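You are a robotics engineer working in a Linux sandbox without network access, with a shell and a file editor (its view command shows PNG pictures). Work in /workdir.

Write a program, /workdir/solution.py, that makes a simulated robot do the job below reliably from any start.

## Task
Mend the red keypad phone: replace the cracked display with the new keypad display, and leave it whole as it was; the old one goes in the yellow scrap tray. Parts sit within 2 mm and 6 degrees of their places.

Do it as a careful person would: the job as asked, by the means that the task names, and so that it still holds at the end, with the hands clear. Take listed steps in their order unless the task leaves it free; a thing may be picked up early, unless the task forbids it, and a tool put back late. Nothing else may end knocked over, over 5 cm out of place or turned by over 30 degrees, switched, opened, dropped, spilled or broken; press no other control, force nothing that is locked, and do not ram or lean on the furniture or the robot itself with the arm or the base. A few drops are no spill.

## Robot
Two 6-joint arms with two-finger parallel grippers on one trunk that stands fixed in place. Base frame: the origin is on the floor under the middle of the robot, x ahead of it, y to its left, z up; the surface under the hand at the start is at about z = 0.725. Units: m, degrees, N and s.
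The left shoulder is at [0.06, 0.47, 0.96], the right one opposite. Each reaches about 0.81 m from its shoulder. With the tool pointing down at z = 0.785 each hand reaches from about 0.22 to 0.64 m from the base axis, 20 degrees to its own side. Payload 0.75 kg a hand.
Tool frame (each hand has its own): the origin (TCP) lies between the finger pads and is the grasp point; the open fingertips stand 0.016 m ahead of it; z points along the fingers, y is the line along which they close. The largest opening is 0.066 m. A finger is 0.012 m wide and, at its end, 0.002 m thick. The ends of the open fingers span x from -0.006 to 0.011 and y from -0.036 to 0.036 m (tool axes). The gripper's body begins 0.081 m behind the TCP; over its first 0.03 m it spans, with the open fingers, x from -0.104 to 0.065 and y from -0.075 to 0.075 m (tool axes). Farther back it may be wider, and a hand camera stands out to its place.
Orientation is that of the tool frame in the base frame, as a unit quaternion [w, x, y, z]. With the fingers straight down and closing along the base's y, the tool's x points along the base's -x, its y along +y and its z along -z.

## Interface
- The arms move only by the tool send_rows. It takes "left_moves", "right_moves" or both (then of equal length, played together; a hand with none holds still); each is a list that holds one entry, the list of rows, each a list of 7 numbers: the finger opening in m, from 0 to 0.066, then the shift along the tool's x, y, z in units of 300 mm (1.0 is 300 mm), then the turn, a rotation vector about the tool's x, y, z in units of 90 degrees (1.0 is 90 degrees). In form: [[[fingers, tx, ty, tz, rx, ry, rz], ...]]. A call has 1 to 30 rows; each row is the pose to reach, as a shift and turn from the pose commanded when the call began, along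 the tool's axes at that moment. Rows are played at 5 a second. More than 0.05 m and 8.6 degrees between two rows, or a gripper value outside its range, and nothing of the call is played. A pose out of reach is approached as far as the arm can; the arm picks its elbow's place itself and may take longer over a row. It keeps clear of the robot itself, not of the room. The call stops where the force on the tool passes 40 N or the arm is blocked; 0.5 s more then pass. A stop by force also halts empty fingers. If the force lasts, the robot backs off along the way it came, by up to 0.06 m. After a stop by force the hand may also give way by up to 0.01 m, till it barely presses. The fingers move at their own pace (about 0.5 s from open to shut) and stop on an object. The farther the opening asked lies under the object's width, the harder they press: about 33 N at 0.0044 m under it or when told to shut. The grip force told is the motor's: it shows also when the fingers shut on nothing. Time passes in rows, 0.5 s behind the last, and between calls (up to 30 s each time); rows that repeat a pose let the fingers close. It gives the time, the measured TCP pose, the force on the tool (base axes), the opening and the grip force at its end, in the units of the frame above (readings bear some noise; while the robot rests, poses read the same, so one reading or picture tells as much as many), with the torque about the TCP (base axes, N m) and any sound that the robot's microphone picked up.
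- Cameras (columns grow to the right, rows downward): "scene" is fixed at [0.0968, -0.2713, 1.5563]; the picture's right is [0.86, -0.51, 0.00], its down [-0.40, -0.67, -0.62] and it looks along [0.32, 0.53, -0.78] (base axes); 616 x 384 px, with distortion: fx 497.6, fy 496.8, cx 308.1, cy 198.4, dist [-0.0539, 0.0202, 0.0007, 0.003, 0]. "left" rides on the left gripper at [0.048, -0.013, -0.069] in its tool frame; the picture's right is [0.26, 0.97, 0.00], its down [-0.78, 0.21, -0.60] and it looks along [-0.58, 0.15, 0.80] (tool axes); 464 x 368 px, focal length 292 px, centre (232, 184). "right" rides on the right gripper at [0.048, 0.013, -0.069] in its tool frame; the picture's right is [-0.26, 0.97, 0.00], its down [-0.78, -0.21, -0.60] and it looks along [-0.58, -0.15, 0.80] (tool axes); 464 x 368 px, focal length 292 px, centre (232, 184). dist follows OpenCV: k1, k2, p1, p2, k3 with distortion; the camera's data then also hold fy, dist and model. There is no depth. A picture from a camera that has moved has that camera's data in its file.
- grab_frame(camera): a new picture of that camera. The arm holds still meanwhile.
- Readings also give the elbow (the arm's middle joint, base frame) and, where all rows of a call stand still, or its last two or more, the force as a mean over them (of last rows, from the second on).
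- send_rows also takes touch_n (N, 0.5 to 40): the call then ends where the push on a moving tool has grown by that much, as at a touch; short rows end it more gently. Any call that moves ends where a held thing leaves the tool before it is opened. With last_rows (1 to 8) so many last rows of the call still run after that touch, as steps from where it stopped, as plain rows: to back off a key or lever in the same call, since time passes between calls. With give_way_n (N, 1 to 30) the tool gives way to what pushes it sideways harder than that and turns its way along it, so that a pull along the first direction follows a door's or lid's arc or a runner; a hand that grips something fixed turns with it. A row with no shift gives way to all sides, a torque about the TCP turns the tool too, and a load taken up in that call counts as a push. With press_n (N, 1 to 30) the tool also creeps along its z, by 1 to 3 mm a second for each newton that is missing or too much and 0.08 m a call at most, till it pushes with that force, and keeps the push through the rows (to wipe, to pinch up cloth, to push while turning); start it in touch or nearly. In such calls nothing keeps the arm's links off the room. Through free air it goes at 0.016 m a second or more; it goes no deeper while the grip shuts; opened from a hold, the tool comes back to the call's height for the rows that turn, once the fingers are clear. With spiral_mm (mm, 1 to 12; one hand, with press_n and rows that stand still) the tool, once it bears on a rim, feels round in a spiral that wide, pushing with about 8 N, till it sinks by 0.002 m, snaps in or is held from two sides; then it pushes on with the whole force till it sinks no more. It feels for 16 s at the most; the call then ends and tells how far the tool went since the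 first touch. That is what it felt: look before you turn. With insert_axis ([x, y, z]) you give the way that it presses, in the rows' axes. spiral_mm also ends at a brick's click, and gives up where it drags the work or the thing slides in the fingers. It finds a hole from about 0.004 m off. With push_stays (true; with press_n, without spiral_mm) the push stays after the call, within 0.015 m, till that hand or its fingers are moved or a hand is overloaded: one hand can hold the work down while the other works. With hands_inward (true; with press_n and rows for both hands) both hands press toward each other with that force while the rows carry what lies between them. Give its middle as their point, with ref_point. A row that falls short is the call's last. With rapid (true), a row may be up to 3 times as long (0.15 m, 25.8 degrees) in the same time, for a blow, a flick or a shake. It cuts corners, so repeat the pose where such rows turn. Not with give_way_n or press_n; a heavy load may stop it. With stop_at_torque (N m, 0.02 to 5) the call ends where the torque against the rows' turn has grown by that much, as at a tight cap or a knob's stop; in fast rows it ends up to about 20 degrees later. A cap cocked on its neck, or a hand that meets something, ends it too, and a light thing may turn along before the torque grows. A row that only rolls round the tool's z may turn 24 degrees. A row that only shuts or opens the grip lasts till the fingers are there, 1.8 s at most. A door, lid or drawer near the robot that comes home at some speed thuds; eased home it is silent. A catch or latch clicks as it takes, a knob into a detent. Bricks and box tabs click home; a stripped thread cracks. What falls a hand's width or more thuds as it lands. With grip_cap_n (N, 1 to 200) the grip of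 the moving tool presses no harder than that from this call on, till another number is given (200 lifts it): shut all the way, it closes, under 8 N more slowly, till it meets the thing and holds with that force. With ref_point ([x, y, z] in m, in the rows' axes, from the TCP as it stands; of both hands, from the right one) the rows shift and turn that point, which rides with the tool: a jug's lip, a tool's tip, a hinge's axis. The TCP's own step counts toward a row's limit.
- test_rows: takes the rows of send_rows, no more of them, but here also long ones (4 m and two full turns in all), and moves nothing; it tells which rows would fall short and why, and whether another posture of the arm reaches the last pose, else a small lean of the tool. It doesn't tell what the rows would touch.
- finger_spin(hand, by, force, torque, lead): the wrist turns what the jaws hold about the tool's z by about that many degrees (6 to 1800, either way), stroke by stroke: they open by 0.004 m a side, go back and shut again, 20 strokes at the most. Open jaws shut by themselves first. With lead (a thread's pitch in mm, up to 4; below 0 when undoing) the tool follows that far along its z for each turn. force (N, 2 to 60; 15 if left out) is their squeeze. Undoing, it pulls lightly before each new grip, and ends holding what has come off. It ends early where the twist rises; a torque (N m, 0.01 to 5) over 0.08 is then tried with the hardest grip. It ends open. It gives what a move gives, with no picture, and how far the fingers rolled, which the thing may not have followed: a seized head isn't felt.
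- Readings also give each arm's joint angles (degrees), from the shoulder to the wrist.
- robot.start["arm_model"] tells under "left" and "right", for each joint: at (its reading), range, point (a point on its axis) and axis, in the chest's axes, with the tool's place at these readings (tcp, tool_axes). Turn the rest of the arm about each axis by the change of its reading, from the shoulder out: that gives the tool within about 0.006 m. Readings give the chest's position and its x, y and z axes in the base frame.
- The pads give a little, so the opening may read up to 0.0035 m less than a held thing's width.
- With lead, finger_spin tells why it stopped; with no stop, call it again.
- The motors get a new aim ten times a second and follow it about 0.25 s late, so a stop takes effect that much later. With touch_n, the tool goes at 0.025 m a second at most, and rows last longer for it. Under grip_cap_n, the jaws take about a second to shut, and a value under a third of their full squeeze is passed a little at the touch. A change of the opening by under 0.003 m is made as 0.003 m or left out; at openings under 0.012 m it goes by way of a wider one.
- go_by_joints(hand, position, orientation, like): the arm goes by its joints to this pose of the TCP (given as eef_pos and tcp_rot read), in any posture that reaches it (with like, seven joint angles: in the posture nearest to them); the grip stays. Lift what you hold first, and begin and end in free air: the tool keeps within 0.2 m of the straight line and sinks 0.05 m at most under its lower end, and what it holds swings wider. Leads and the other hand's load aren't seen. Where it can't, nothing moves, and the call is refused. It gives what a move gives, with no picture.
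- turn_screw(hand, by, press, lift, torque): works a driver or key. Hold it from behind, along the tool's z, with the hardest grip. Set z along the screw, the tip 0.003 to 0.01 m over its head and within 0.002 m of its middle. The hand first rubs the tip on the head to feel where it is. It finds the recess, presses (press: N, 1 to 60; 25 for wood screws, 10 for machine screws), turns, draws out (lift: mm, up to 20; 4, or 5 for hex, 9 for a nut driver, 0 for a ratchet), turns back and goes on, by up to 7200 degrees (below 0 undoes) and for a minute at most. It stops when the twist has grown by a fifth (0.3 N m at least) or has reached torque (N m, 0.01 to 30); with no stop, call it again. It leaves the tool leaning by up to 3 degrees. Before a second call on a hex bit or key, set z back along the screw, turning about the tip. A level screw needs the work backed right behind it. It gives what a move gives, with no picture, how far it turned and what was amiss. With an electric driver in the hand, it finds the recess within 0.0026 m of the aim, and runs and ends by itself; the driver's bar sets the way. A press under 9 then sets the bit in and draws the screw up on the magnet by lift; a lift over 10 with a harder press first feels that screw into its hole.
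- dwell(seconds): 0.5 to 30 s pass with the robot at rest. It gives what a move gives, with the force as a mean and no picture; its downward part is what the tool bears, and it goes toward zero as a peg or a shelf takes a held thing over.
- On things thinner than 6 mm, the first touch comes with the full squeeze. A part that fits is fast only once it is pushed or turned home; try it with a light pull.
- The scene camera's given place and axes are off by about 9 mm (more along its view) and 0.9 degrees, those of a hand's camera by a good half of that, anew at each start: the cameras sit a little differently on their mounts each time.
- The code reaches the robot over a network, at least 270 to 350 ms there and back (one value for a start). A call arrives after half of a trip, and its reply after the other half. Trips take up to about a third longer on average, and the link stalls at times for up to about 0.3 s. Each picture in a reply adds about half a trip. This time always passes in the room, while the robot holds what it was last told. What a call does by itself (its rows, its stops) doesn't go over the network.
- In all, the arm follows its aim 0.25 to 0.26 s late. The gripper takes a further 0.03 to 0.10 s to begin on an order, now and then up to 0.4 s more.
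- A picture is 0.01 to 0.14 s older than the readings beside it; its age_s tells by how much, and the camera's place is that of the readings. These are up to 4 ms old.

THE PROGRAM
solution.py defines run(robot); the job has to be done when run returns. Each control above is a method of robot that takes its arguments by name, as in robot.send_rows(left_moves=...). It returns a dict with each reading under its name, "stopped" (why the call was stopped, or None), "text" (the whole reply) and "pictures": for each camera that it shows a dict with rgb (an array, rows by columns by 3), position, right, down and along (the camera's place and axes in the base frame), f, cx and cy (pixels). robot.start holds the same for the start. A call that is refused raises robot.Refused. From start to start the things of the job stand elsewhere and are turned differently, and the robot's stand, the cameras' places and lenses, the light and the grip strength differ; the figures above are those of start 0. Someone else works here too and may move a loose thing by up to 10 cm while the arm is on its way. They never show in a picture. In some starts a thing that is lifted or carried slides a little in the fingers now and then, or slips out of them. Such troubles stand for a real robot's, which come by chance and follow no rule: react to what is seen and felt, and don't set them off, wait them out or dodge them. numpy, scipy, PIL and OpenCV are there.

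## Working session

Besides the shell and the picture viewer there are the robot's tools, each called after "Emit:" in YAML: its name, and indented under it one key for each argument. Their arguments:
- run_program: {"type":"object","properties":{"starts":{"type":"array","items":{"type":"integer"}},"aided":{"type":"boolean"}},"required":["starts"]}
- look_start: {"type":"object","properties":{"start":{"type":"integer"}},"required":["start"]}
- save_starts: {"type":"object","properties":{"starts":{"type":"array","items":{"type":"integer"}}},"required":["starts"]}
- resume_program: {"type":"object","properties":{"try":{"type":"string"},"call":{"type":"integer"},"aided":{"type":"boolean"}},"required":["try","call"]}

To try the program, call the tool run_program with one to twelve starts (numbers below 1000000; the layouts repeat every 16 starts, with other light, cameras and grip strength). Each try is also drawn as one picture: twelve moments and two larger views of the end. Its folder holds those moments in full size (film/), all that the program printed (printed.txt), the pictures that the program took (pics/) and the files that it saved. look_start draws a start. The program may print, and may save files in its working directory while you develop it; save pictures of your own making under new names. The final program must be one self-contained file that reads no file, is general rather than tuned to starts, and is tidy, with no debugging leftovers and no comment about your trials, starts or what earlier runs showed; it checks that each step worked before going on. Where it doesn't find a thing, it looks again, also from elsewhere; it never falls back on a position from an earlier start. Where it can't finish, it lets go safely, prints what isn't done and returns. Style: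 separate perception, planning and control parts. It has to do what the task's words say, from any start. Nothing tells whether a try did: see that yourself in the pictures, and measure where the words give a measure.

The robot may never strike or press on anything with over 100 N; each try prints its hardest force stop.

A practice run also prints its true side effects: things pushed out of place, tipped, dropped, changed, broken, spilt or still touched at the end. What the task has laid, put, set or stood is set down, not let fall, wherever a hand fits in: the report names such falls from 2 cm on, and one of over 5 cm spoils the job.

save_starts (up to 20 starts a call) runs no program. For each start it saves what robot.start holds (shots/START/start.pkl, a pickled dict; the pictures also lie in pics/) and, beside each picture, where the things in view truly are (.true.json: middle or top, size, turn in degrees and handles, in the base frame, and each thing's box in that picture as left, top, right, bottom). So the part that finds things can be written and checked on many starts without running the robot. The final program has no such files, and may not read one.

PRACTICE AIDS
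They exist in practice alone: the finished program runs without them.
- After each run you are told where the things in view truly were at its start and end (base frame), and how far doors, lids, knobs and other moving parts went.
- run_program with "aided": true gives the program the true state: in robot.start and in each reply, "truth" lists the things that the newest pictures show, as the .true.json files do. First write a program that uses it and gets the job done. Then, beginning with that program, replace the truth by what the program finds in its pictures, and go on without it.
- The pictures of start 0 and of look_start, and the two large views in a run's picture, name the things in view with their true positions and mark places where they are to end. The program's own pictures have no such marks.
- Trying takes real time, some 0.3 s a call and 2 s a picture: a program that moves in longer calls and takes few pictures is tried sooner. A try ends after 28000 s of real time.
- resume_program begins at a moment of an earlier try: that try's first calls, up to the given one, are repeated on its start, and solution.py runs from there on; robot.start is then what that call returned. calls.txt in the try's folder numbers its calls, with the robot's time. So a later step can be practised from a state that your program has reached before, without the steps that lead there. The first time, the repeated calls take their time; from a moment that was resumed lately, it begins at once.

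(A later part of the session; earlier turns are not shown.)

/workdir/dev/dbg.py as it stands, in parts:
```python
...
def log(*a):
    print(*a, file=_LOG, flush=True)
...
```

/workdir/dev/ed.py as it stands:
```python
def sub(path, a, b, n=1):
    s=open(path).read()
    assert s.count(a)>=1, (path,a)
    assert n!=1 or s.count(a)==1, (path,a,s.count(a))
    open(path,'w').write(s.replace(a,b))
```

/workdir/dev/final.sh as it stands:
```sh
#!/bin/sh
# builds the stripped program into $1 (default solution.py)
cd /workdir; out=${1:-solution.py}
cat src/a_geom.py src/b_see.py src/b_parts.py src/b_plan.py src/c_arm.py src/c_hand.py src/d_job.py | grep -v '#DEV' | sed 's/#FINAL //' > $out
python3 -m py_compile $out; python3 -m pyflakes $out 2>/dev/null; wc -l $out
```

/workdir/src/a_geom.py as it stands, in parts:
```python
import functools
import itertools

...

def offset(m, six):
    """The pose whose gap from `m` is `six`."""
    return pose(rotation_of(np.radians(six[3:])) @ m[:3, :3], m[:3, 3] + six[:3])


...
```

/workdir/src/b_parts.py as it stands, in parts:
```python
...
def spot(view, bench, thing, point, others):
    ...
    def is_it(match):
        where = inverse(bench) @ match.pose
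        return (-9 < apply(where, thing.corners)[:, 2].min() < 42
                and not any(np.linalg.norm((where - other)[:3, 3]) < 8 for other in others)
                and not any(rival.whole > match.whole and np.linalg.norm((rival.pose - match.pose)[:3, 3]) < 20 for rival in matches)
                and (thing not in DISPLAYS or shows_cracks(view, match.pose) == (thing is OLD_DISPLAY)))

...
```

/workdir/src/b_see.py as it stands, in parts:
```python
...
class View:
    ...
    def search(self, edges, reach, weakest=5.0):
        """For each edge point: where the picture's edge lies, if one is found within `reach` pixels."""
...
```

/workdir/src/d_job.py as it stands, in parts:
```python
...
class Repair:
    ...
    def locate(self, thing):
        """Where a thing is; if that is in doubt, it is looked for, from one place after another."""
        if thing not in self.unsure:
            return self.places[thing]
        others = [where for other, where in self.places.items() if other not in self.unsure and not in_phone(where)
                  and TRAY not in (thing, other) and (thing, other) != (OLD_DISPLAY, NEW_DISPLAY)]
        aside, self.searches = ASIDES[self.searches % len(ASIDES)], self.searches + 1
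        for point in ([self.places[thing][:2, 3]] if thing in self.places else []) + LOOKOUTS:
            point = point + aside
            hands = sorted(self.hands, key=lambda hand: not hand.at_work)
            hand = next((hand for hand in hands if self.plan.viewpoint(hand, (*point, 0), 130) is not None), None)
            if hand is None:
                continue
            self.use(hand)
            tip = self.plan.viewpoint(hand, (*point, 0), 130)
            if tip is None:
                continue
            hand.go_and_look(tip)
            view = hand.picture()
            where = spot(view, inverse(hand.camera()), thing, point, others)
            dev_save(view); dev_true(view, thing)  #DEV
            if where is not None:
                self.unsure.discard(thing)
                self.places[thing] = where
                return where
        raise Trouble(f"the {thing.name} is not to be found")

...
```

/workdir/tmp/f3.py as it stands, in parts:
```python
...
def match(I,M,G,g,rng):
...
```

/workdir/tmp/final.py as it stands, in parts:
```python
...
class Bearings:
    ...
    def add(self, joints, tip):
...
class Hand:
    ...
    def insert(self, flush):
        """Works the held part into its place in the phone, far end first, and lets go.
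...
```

```bash
cd /workdir && grep -vE "settle|rise|travel" runs/070_start37/log.txt | cut -c1-170 | head -50
```

```text
STEP 8 fit bezel call 162 t 239.7
PLAN parking bezel left pinch 7 lean 12 z 1.3 op 14 [  0. 203.   0.] cost 8.3 spare [308, 315] clear [32, 29] swing [25, 23]
    v042 bezel at [  3.96 193.62  -0.21   0.18  -0.62   0.85] 0.98 188
    v043 bezel at [  4.15 193.61  -0.51   0.13  -0.85   0.92] 0.99 179
    v044 bezel at [  3.73 193.65  -0.54   0.05  -0.79   0.85] 0.98 176
    v045 bezel at [  4.02 193.46  -1.08  -0.06  -0.74   0.92] 0.96 169
        before [ -0.81  18.95   1.72   0.28 -11.08   0.14]
        lift [ 1.67 -0.89 13.52 -0.14 -0.4  -0.26] [ 1.6 -0.3 -1.6]
      RIVAL 0.50 0.27 -> 0.81 0.41 [-0.18  3.24 -3.65  1.33 -0.93  0.06]
    v046 bezel at [  5.56 192.56  13.37  -1.05  -1.17   0.61] 0.81 101
        grasp [  1.36  18.62   1.63   0.92 -11.65  -0.01] op 4.4 F [ 1.6 -0.3 -1.6]
      RIVAL 0.71 0.37 -> 0.80 0.40 [ 0.25 -0.01  3.09 -3.76  1.52  0.26]
    v047 bezel at [ -0.25 202.04  46.48  -0.36   0.15  -0.15] 0.80 99
        grasp [  1.31  18.53   1.86   1.25 -11.89   0.08] op 4.4 F [ 0.4 -0.7 -0.6]
        down [-0.18  1.01 -0.97  0.19  0.18  0.32] [0.1 1.5 1.9]
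        down [ 1.14  0.18 -1.41  0.1  -0.31  0.32] [-1.3  0.7  5.1]
    v048 bezel at [  1.45 203.44  -0.59   0.33  -0.74   0.6 ] 1.00 177
PLAN fitting bezel left pinch 0 lean 9 z 1.1 op 52 [24.  0.  0.] cost 0.0 spare [295, 145, 138] clear [34, 58, 63] swing [26, 47, 47]
    v049 bezel at [  2.57 201.7   -0.06   0.21  -0.88   0.39] 1.00 246
    v050 bezel at [  1.21 203.1   -0.47   0.2   -0.7    0.56] 1.00 246
    v051 bezel at [  1.41 203.22  -0.76   0.04  -0.79   0.57] 1.00 245
    v052 bezel at [  1.26 203.15  -1.35  -0.1   -0.65   0.56] 0.95 233
        before [-0.24  1.14  1.57  0.31 -8.4   0.09]
        lift [ 0.01 -1.15 12.8  -0.18  0.04  0.08] [-0.2  0.3 -0.4]
    v053 bezel at [  1.58 202.34  12.36  -0.75  -0.54   0.52] 0.95 205
        grasp [-0.38  0.09  0.97  0.56 -8.47  0.18] op 40.7 F [-0.2  0.3 -0.4]
    v054 bezel off [ 1.24  0.99 18.97  0.37  3.28  0.27] 0.89 193 / 0.99 167 dpred [ 0.12 -0.42  0.24]
        grasp [-0.44  0.04  0.96  0.49 -8.6   0.19] op 40.7 F [-0.8  2.9  0. ]
    v055 bezel off [ 2.37 -0.14 12.7   0.41  3.21 -0.25] 0.93 201 / 0.98 169 dpred [-0.13  0.34 -0.24]
        grasp [-0.39  0.13  1.19  0.1  -8.85  0.27] op 40.7 F [-0.8 -0.6 -1.3]
    v056 bezel off [ 0.86  0.64  6.59 -0.09  3.11  0.08] 0.91 197 / 0.99 163 dpred [-0.15 -0.16 -0.06]
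        grasp [-0.34  0.12  1.24  0.23 -8.91  0.25] op 40.7 F [-1.1  1.1 -0.7]
    v057 bezel off [-0.7   0.25  1.72 -0.35  0.91  0.23] 0.98 210 / 0.98 162 dpred [-0.2   0.18  0.2 ]
        grasp [-0.21  0.09  0.92  0.41 -6.92  0.21] op 40.7 F [ 4.6 -3.1 -0.8]
      tilted [1.84 1.61 0.84 0.61]
    v058 bezel off [-0.65 -0.16  1.24 -0.08  0.32 -0.61] 0.99 212 / 0.98 171 dpred [-0.08  0.05 -0.08]
        grasp [-0.16  0.06  1.06  0.56 -7.13  0.17] op 40.7 F [ 3.6 -2.6  2.3]
      flat [1.   0.96 0.53 0.49]
    v059 bezel off [-0.13 -0.05  1.49  0.01  0.03 -0.8 ] 0.98 242 / 0.99 212 dpred [ 0.45 -0.18 -0.26]
      released [1.08 1.11 0.87 0.9 ] flush [0.42 0.4  0.6  0.58]
      press 8 [ 0.4 -0.5 11.1] [ 1.05 -0.79 -0.52 -0.25 -0.31  0.07]
      TEXT ['heard: snap']
      press 14 [ 3.1 -2.7 14.8] [ 1.02 -0.69 -1.52 -0.26 -0.19  0.3 ]
    v060 bezel off [ 0.   -0.    0.34 -0.02 -0.18 -0.56] 0.97 210 / 1.00 211 dpred [ 0.23  0.27 -0.02]
      pressed 1.0499999999999998 [-0.15 -0.14 -0.17 -0.16]
END DONE calls 239 real 84
```

```bash
cd /workdir; grep -H "FOLLOW" runs/0{58,63,69}_start*/log.txt | cut -c1-120 | head -40; grep -H "TROUBLE" runs/0{58,63,69}_start*/log.txt | cut -d: -f2- | cut -c1-60 | sort | uniq -c | sort -rn
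```

```text
runs/058_start22/log.txt:FOLLOW [-1.01  1.67  0.    0.    0.    0.78]
runs/058_start22/log.txt:FOLLOW [-1.23  3.25  0.    0.    0.    0.88]
     12 TROUBLE the fingers do not get round the bezel
      5 TROUBLE the keypad with the key board does not go home
      5 TROUBLE the cracked display is not where it was expected
      4 TROUBLE the bezel does not come off
      2 TROUBLE a move ended early (stopped in row 6 (left hand): th
      2 TROUBLE a move ended early (stopped in row 3 (left hand): th
      1 TROUBLE the fingers do not hold the bezel
      1 TROUBLE the fingers do not get round the keypad with the key
      1 TROUBLE the cover is not where it was expected
      1 TROUBLE the bezel is not where it was expected
      1 TROUBLE a move ended early (stopped in row 7 (left hand): th
      1 TROUBLE a move ended early (stopped in row 5 (left hand): th
      1 TROUBLE a move ended early (stopped in row 13 (left hand): t
      1 TROUBLE a move ended early (stopped in row 10 (left hand): t
      1 TROUBLE a move ended early (stopped in row 1 (left hand): th
```

```bash
cd /workdir && for d in runs/0{34,56,57,58,63,68,69}_start*; do awk -v d=$d '/^STEP/{s=$0} /^DROP/{em=1} /^TROUBLE/{ if ($0 ~ /held thing left|ended early|do not hold/) print d, "|", s, "|", substr($0,1,50)}' $d/log.txt; done | cut -c6-150; cat dev/grasps.py
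```

```text
034_start0 | STEP 7 fit bezel call 151 t 225.6 | TROUBLE a move ended early (stopped in row 13 (lef
034_start2 | STEP 4 take_off bezel call 63 t 92.0 | TROUBLE a move ended early (stopped in row 4 (left
034_start9 | STEP 4 take_off bezel call 75 t 111.5 | TROUBLE a move ended early (stopped in row 4 (righ
034_start9 | STEP 8 fit bezel call 176 t 261.2 | TROUBLE a move ended early (stopped in row 7 (righ
056_start6 | STEP 4 take_off bezel call 66 t 91.3 | TROUBLE the fingers do not hold the bezel
056_start6 | STEP 5 take_off bezel call 95 t 128.1 | TROUBLE a move ended early (stopped in row 1 (left
058_start22 | STEP 4 take_off bezel call 72 t 97.4 | TROUBLE the fingers do not hold the bezel
058_start22 | STEP 8 take_off bezel call 162 t 221.6 | TROUBLE a move ended early (stopped in row 3 (left
063_start16 | STEP 5 scrap cracked display call 97 t 135.7 | TROUBLE a move ended early (stopped in row 5 (left
063_start19 | STEP 7 fit bezel call 168 t 240.1 | TROUBLE a move ended early (stopped in row 6 (left
063_start30 | STEP 7 fit bezel call 182 t 271.6 | TROUBLE a move ended early (stopped in row 7 (left
063_start38 | STEP 5 scrap cracked display call 94 t 132.6 | TROUBLE a move ended early (stopped in row 3 (left
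063_start38 | STEP 8 fit bezel call 219 t 305.2 | TROUBLE a move ended early (stopped in row 6 (left
069_start34 | STEP 9 fit cover call 273 t 411.1 | TROUBLE a move ended early (stopped in row 10 (lef
069_start37 | STEP 4 take_off bezel call 69 t 100.6 | TROUBLE a move ended early (stopped in row 13 (lef
069_start42 | STEP 5 scrap cracked display call 94 t 134.0 | TROUBLE a move ended early (stopped in row 1 (left
import sys,re,numpy as np
# per grip: the sequence of grasp z / pitch / x in free air, and drops
for d in sys.argv[1:]:
    print('==',d); cur=None
    for l in open(d+'/log.txt'):
        if l.startswith(('PARK','PICK')): name=l.split()[1]; hand=re.search('(left|right) (-?\d+)',l).group(0)
        m=re.search(r'(before|grasp) \[(.*?)\]',l)
        if m:
            v=np.array(m.group(2).split(),float)
            if m.group(1)=='before':
                if cur: print(cur)
                cur='%-7s %-8s z %.1f:'%(name,hand,v[2]); v0=v; on=True
            elif on:
                dv=v-v0; cur+=' (%.1f %.1f %.0f %.0f)'%(dv[0],dv[2],dv[3],dv[4])
        if 'tilted' in l and cur and on: on=False; cur+='T'
        if 'left the tool' in l and 'TEXT' in l and cur: cur+=' DROP'
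    print(cur)
```

```bash
cd /workdir && cat > dev/grasps2.py <<'E'
import sys,re,numpy as np, collections
R=collections.defaultdict(list)
for d in sys.argv[1:]:
    seq=None
    def flush(end):
        if seq and len(seq[1])>=2:
            g=np.array(seq[1]); 
            R[seq[0]].append((d[5:],seq[2],g[0],g[1],g[2] if len(g)>2 else None,end))
    for l in open(d+'/log.txt'):
        if l.startswith('PLAN'): w=l.split(); name=w[1][:4]+' '+w[2]; lean=int(re.search(r'lean (-?\d+)',l).group(1))
        m=re.search(r'(before|grasp) \[(.*?)\]',l)
        if m:
            v=np.array(m.group(2).split(),float)
            if m.group(1)=='before': flush(''); seq=(name,[v],lean)
            elif seq: seq[1].append(v)
        if l.startswith('TROUBLE') and ('ended early' in l or 'do not hold' in l): flush('DROP'); seq=None
    flush('')
np.set_printoptions(precision=1,suppress=True,linewidth=200)
for k,v in R.items():
    ok=[x for x in v if x[4] is not None]
    D=np.array([x[4]-x[3] for x in ok])
    print(k,len(v),'drops',sum(x[5]=='DROP' for x in v),'after lift z mean %.1f'%np.mean([x[3][2] for x in v]),'carry change sd',D.std(0))
    for x,dv in zip(ok,D):
        if np.abs(dv[:3]).max()>1.0 or np.abs(dv[3:]).max()>3: print('     slide',x[0],'lean',x[1],dv,x[5])
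    for x in v:
        if x[5]: print('     DROP',x[0],'lean',x[1],'before',x[2],'lifted',x[3])
E
python3 dev/grasps2.py runs/0{56,57,58,63,69}_start*
```

```text
Traceback (most recent call last):
  File "/workdir/dev/grasps2.py", line 14, in <module>
    if m.group(1)=='before': flush(''); seq=(name,[v],lean)
                                             ^^^^
NameError: name 'name' is not defined
```

```bash
cd /workdir && sed -i "s/if l.startswith('PLAN'): w=l.split();/if l.startswith(('PLAN','PARK','PICK')): w=(['x'] if l[1]!='L' else [])+l.split();/; s/lean=int(re.search(r'lean (-?\\\\d+)',l).group(1))/lean=int(re.search(r'(?:lean|left|right) (-?\\\\d+)',l).group(1))/; s/name=w\[1\]\[:4\]+' '+w\[2\]/name=w[1][:4].lower().replace('fitt','pick').replace('scra','pick')+' '+w[2]/" dev/grasps2.py && python3 dev/grasps2.py runs/0{56,57,58,63,69}_start*
```

```text
park cover 42 drops 0 after lift z mean 3.5 carry change sd [0.1 0.  0.1 0.1 0.1 0. ]
park keypad 41 drops 0 after lift z mean 2.8 carry change sd [0.1 0.1 0.2 0.3 0.3 0.1]
park bezel 40 drops 1 after lift z mean 2.0 carry change sd [0.1 0.  0.4 0.5 0.7 0.1]
     slide 056_start1 lean 15 [ 0.  -0.1  1.1  1.4  3.6 -0.2] 
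     slide 063_start30 lean 15 [-0.1  0.1 -1.5 -0.2  3.  -0. ] 
     DROP 069_start37 lean 9 before [ 0.   0.7  1.3  0.3 -8.5  0. ] lifted [ 0.7  0.1  1.6  0.1 -8.9  0.1]
pick cracked 41 drops 1 after lift z mean 3.7 carry change sd [0.1 0.  0.2 0.4 1.1 0.1]
     slide 063_start30 lean 30 [ 0.3  0.1  0.4 -0.1  4.2 -0.1] 
     DROP 063_start16 lean 9 before [ 1.  -0.7  2.9 -0.1 -9.2 -0.2] lifted [ 0.2  0.1  2.8  0.6 -9.1 -0. ]
pick new 40 drops 0 after lift z mean 3.6 carry change sd [0.  0.  0.1 0.3 0.3 0.1]
pick bezel 40 drops 3 after lift z mean 1.6 carry change sd [0.1 0.  0.2 0.5 0.3 0.1]
     DROP 063_start19 lean 9 before [-0.4 -0.2  1.  -0.5 -8.3 -0. ] lifted [ 0.1 -0.   0.5  0.2 -8.7 -0.5]
     DROP 063_start30 lean 15 before [ -0.3  -0.4   1.9  -0.9 -14.   -0.1] lifted [ -0.    0.    1.5  -0.9 -14.6   0.1]
     DROP 063_start38 lean 9 before [ 0.2  0.5  1.1 -0.2 -8.8  0.2] lifted [ 0.3 -0.   1.   0.  -8.8  0.1]
pick keypad 58 drops 0 after lift z mean 3.1 carry change sd [0.1 0.  0.2 0.2 0.5 0.1]
     slide 069_start34 lean 9 [ 0.  -0.   1.   0.1 -2.1  0. ] 
pick cover 37 drops 1 after lift z mean 3.4 carry change sd [0.1 0.  0.1 0.1 0.1 0.1]
     DROP 069_start34 lean 9 before [ 0.4 -0.   3.3 -0.4 -9.1  0.2] lifted [ 0.5  0.   3.3 -0.3 -9.1  0.2]
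```

```bash
cd /workdir && for d in runs/068_start*; do echo "== $d"; grep -E "^(DROP|TROUBLE|END|WATCH)" $d/log.txt | grep -v emulated | cut -c1-90 | uniq -c | awk '{$1=$1};1' | tr '\n' ';' | cut -c1-900; echo; done
```

```text
== runs/068_start0
1 DROP bezel at [23.09 26.1 47.47];1 TROUBLE the fingers do not get round the bezel;1 END DONE calls 484 real 940;

== runs/068_start1
1 DROP keypad with the key board at [-5.7 60.15 47.13];1 DROP cracked display at [ 18.52 -46.62 50.77];1 DROP cracked display at [ -25. -154.61 49.05];1 END DONE calls 429 real 824;

== runs/068_start10
1 DROP cover at [-0.07 25.31 49.11];22 TROUBLE the cover is not where it was expected;1 END NOT DONE calls 186 real 980;

== runs/068_start13
1 DROP cracked display at [-10.31 -36.19 49.04];2 TROUBLE the cracked display is not where it was expected;1 TROUBLE no hand can lay the cracked display aside;1 TROUBLE the cracked display is not where it was expected;1 DROP cracked display at [ -4.87 -90.51 51.71];1 TROUBLE the cracked display is not where it was expected;1 DROP new display at [ 17.57 -18.75 49.26];1 END DONE calls 571 real 1116;

== runs/068_start4
1 DROP bezel at [14.34 83.35 45.51];1 DROP cracked display at [ 21.06 -72.59 48.18];1 TROUBLE the cracked display is not where it was expected;1 TROUBLE no hand can lay the cracked display aside;2 TROUBLE the cracked display is not where it was expected;1 TROUBLE the cracked display is not to be found;11 TROUBLE the cracked display is not where it was expected;1 TROUBLE the cracked display is not to be found;1 TROUBLE the cracked display is not where it was expected;1 TROUBLE the cracked display is not to be found;1 TROUBLE the cracked display is not where it was expected;1 TROUBLE the cracked display is not to be found;1 END NOT DONE calls 576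 real 2164;

== runs/068_start6
1 DROP bezel at [25.7 7.06 47.37];1 DROP bezel at [19.97 56.74 48.09];1 END DONE calls 540 real 907;

== runs/068_start8
1 DROP cover at [ 2.87 32.6 51.31];22 TROUBLE the vice is not where it was;1 END NOT DONE calls 191 real 743;

== runs/068_start9
1 DROP keypad with the key board at [-38.64 -28.01 47.81];1 DROP bezel at [23.58 -2.85 47.97];1 DROP cracked display at [ 18.03 -60.46 48.26];20 TROUBLE no hand can lay the cracked display aside;1 END NOT DONE calls 359 real 1278;
```

```bash
cd /workdir
python3 - <<'E'
import sys; sys.path.insert(0,'dev')
from ed import sub
sub('src/a_geom.py','import functools\n','''"""Replaces the cracked display of a keypad phone that sits in a vice.

Cover, keypad and bezel are taken off and laid on the mat, the cracked display goes in the scrap tray, the new one
in the phone, and the other parts go back in reverse order. Every thing is found by fitting its edges to the hand
cameras' pictures; the vice, seen the same way, tells where the fingers truly are.

Lengths are in mm, angles in degrees, poses are 4 x 4 matrices. The bench's frame lies on the mat under the
phone's middle, with x toward the display ("far") and z up.
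"""
import functools
''')
E
dev/final.sh tmp/final.py; awk 'length>125{print FILENAME": "FNR": "length}' tmp/final.py | wc -l; awk 'length>130{print FNR": "$0}' tmp/final.py
cat > dev/unused.py <<'E'
import ast,sys,re,collections
s=open(sys.argv[1]).read(); t=ast.parse(s)
words=collections.Counter(re.findall(r'[A-Za-z_]\w*',re.sub(r'""".*?"""','',s,flags=re.S)))
names=set()
for n in ast.walk(t):
    if isinstance(n,(ast.FunctionDef,ast.ClassDef)): names.add(n.name)
    if isinstance(n,ast.Name) and isinstance(n.ctx,ast.Store): names.add(n.id)
    if isinstance(n,ast.Attribute) and isinstance(n.ctx,ast.Store): names.add(n.attr)
print('once:',[n for n in names if words[n]<2])
loads={n.attr for n in ast.walk(t) if isinstance(n,ast.Attribute) and isinstance(n.ctx,ast.Load)}
print('attrs never read:',{n.attr for n in ast.walk(t) if isinstance(n,ast.Attribute) and isinstance(n.ctx,ast.Store)}-loads)
for f in ast.walk(t):
    if isinstance(f,ast.FunctionDef):
        L={n.id for n in ast.walk(f) if isinstance(n,ast.Name) and isinstance(n.ctx,ast.Load)}
        S={n.id for n in ast.walk(f) if isinstance(n,ast.Name) and isinstance(n.ctx,ast.Store)}|{a.arg for a in f.args.args}
        u=S-L-{'_','self'}
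        if u: print('unused in',f.name,u)
import builtins
defined={n.name for n in ast.walk(t) if isinstance(n,(ast.FunctionDef,ast.ClassDef))}|{n.id for n in ast.walk(t) if isinstance(n,ast.Name) and isinstance(n.ctx,ast.Store)}|{a.arg for n in ast.walk(t) if isinstance(n,ast.arguments) for a in n.args+n.kwonlyargs+[x for x in (n.vararg,n.kwarg) if x]}|{n.name for n in ast.walk(t) if isinstance(n,ast.ExceptHandler)}|{(a.asname or a.name) for n in ast.walk(t) if isinstance(n,(ast.Import,ast.ImportFrom)) for a in n.names}|set(dir(builtins))
print('undefined:',{n.id for n in ast.walk(t) if isinstance(n,ast.Name)}-defined)
E
python3 dev/unused.py tmp/final.py; tail -25 tmp/final.py
```

```text
1692 tmp/final.py
15
652:                 and not any(rival.whole > match.whole and np.linalg.norm((rival.pose - match.pose)[:3, 3]) < 20 for rival in matches)
1407: LOOKOUTS = [(0, -130), (0, 130), (0, 0), (-70, -220), (70, -220), (70, -80), (-70, -80), (-70, 80), (70, 80), (70, 220), (-70, 220)]
1408: ASIDES = np.array([(0, 0), (0, 0), (0, 0), (20, 15), (-20, -15), (0, 0), (15, -25), (-15, 25)])  # so that no search is like the last
once: ['__add__', 'run']
attrs never read: set()
unused in sweep {'score'}
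undefined: set()
                smooth = True
            except Trouble as trouble:
                print(f"trouble: {trouble}")
                troubles, smooth = troubles + 1, False
                self.unsure.add(thing)

    def withdraw(self):
        for _ in range(3):
            try:
                self.unload()
                if self.worker():
                    self.worker().retire()
                return
            except Trouble as trouble:
                print(f"trouble: {trouble}")


def run(robot):
    repair = Repair(robot)
    try:
        repair.carry_out()
    finally:
        repair.withdraw()
    for _, thing, words in repair.to_do:
        print("not done:", words.format(thing.name))
```

```bash
cd /workdir && python3 - <<'E'
import sys; sys.path.insert(0,'dev')
from ed import sub
sub('src/d_job.py','''LOOKOUTS = [(0, -130), (0, 130), (0, 0), (-70, -220), (70, -220), (70, -80), (-70, -80), (-70, 80), (70, 80), (70, 220), (-70, 220)]
ASIDES = np.array([(0, 0), (0, 0), (0, 0), (20, 15), (-20, -15), (0, 0), (15, -25), (-15, 25)])  # so that no search is like the last
''','''LOOKOUTS = [(0, -130), (0, 130), (0, 0), (-70, -220), (70, -220), (70, -80), (-70, -80), (-70, 80), (70, 80),
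            (70, 220), (-70, 220)]
ASIDES = np.array([(0, 0), (0, 0), (0, 0), (20, 15), (-20, -15), (0, 0), (15, -25), (-15, 25)])
''')
sub('src/d_job.py','''        """Where a thing is; if that is in doubt, it is looked for, from one place after another."""''','''        """Where a thing is. If that is in doubt, it is looked for from one place after another, each time a little aside."""''')
sub('src/d_job.py','''            except Trouble as trouble:
                print(f"trouble: {trouble}")
                log(''','''            except (Trouble, np.linalg.LinAlgError) as trouble:
                print(f"trouble: {trouble}")
                log(''')
sub('src/b_parts.py','''                and not any(rival.whole > match.whole and np.linalg.norm((rival.pose - match.pose)[:3, 3]) < 20 for rival in matches)
''','''                and not any(rival.whole > match.whole and distance(rival.pose, match.pose) < 20 for rival in matches)
''')
sub('src/b_parts.py','''np.linalg.norm((where - other)[:3, 3]) < 8''','''distance(where, other) < 8''')
sub('src/a_geom.py','''def offset(m, six):''','''def distance(a, b):
    return np.linalg.norm((a - b)[:3, 3])


def offset(m, six):''')
E
grep -n "distance" src/*.py | grep -v "def distance" | cut -c1-140; dev/final.sh; cp solution.py old/final_a.py
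```

```text
src/b_parts.py:198:                and not any(distance(where, other) < 8 for other in others)
src/b_parts.py:199:                and not any(rival.whole > match.whole and distance(rival.pose, match.pose) < 20 for rival in matches)
src/b_plan.py:267:    def viewpoint(self, hand, point, distance):
src/b_plan.py:269:        ahead, back = -heading(hand.bearings.bench), shift(0.47 * distance - 5, 0, -distance)
src/d_job.py:66:        for point, distance in (((0, 0, 0), 110), ((0, 45, 0), 150), ((0, -45, 0), 130)):
src/d_job.py:67:            tip = self.plan.viewpoint(hand, point, distance)
1697 solution.py
```

```bash
cd /workdir && sed -i 's/def distance(a, b)/def apart(a, b)/' src/a_geom.py && sed -i 's/distance(where, other)/apart(where, other)/; s/distance(rival.pose/apart(rival.pose/' src/b_parts.py && dev/final.sh && python3 dev/unused.py solution.py && cp solution.py old/final_a.py && rm -rf old/src6 && cp -r src old/src6
```

```text
1697 solution.py
once: ['run', '__add__']
attrs never read: set()
unused in sweep {'score'}
undefined: set()
```

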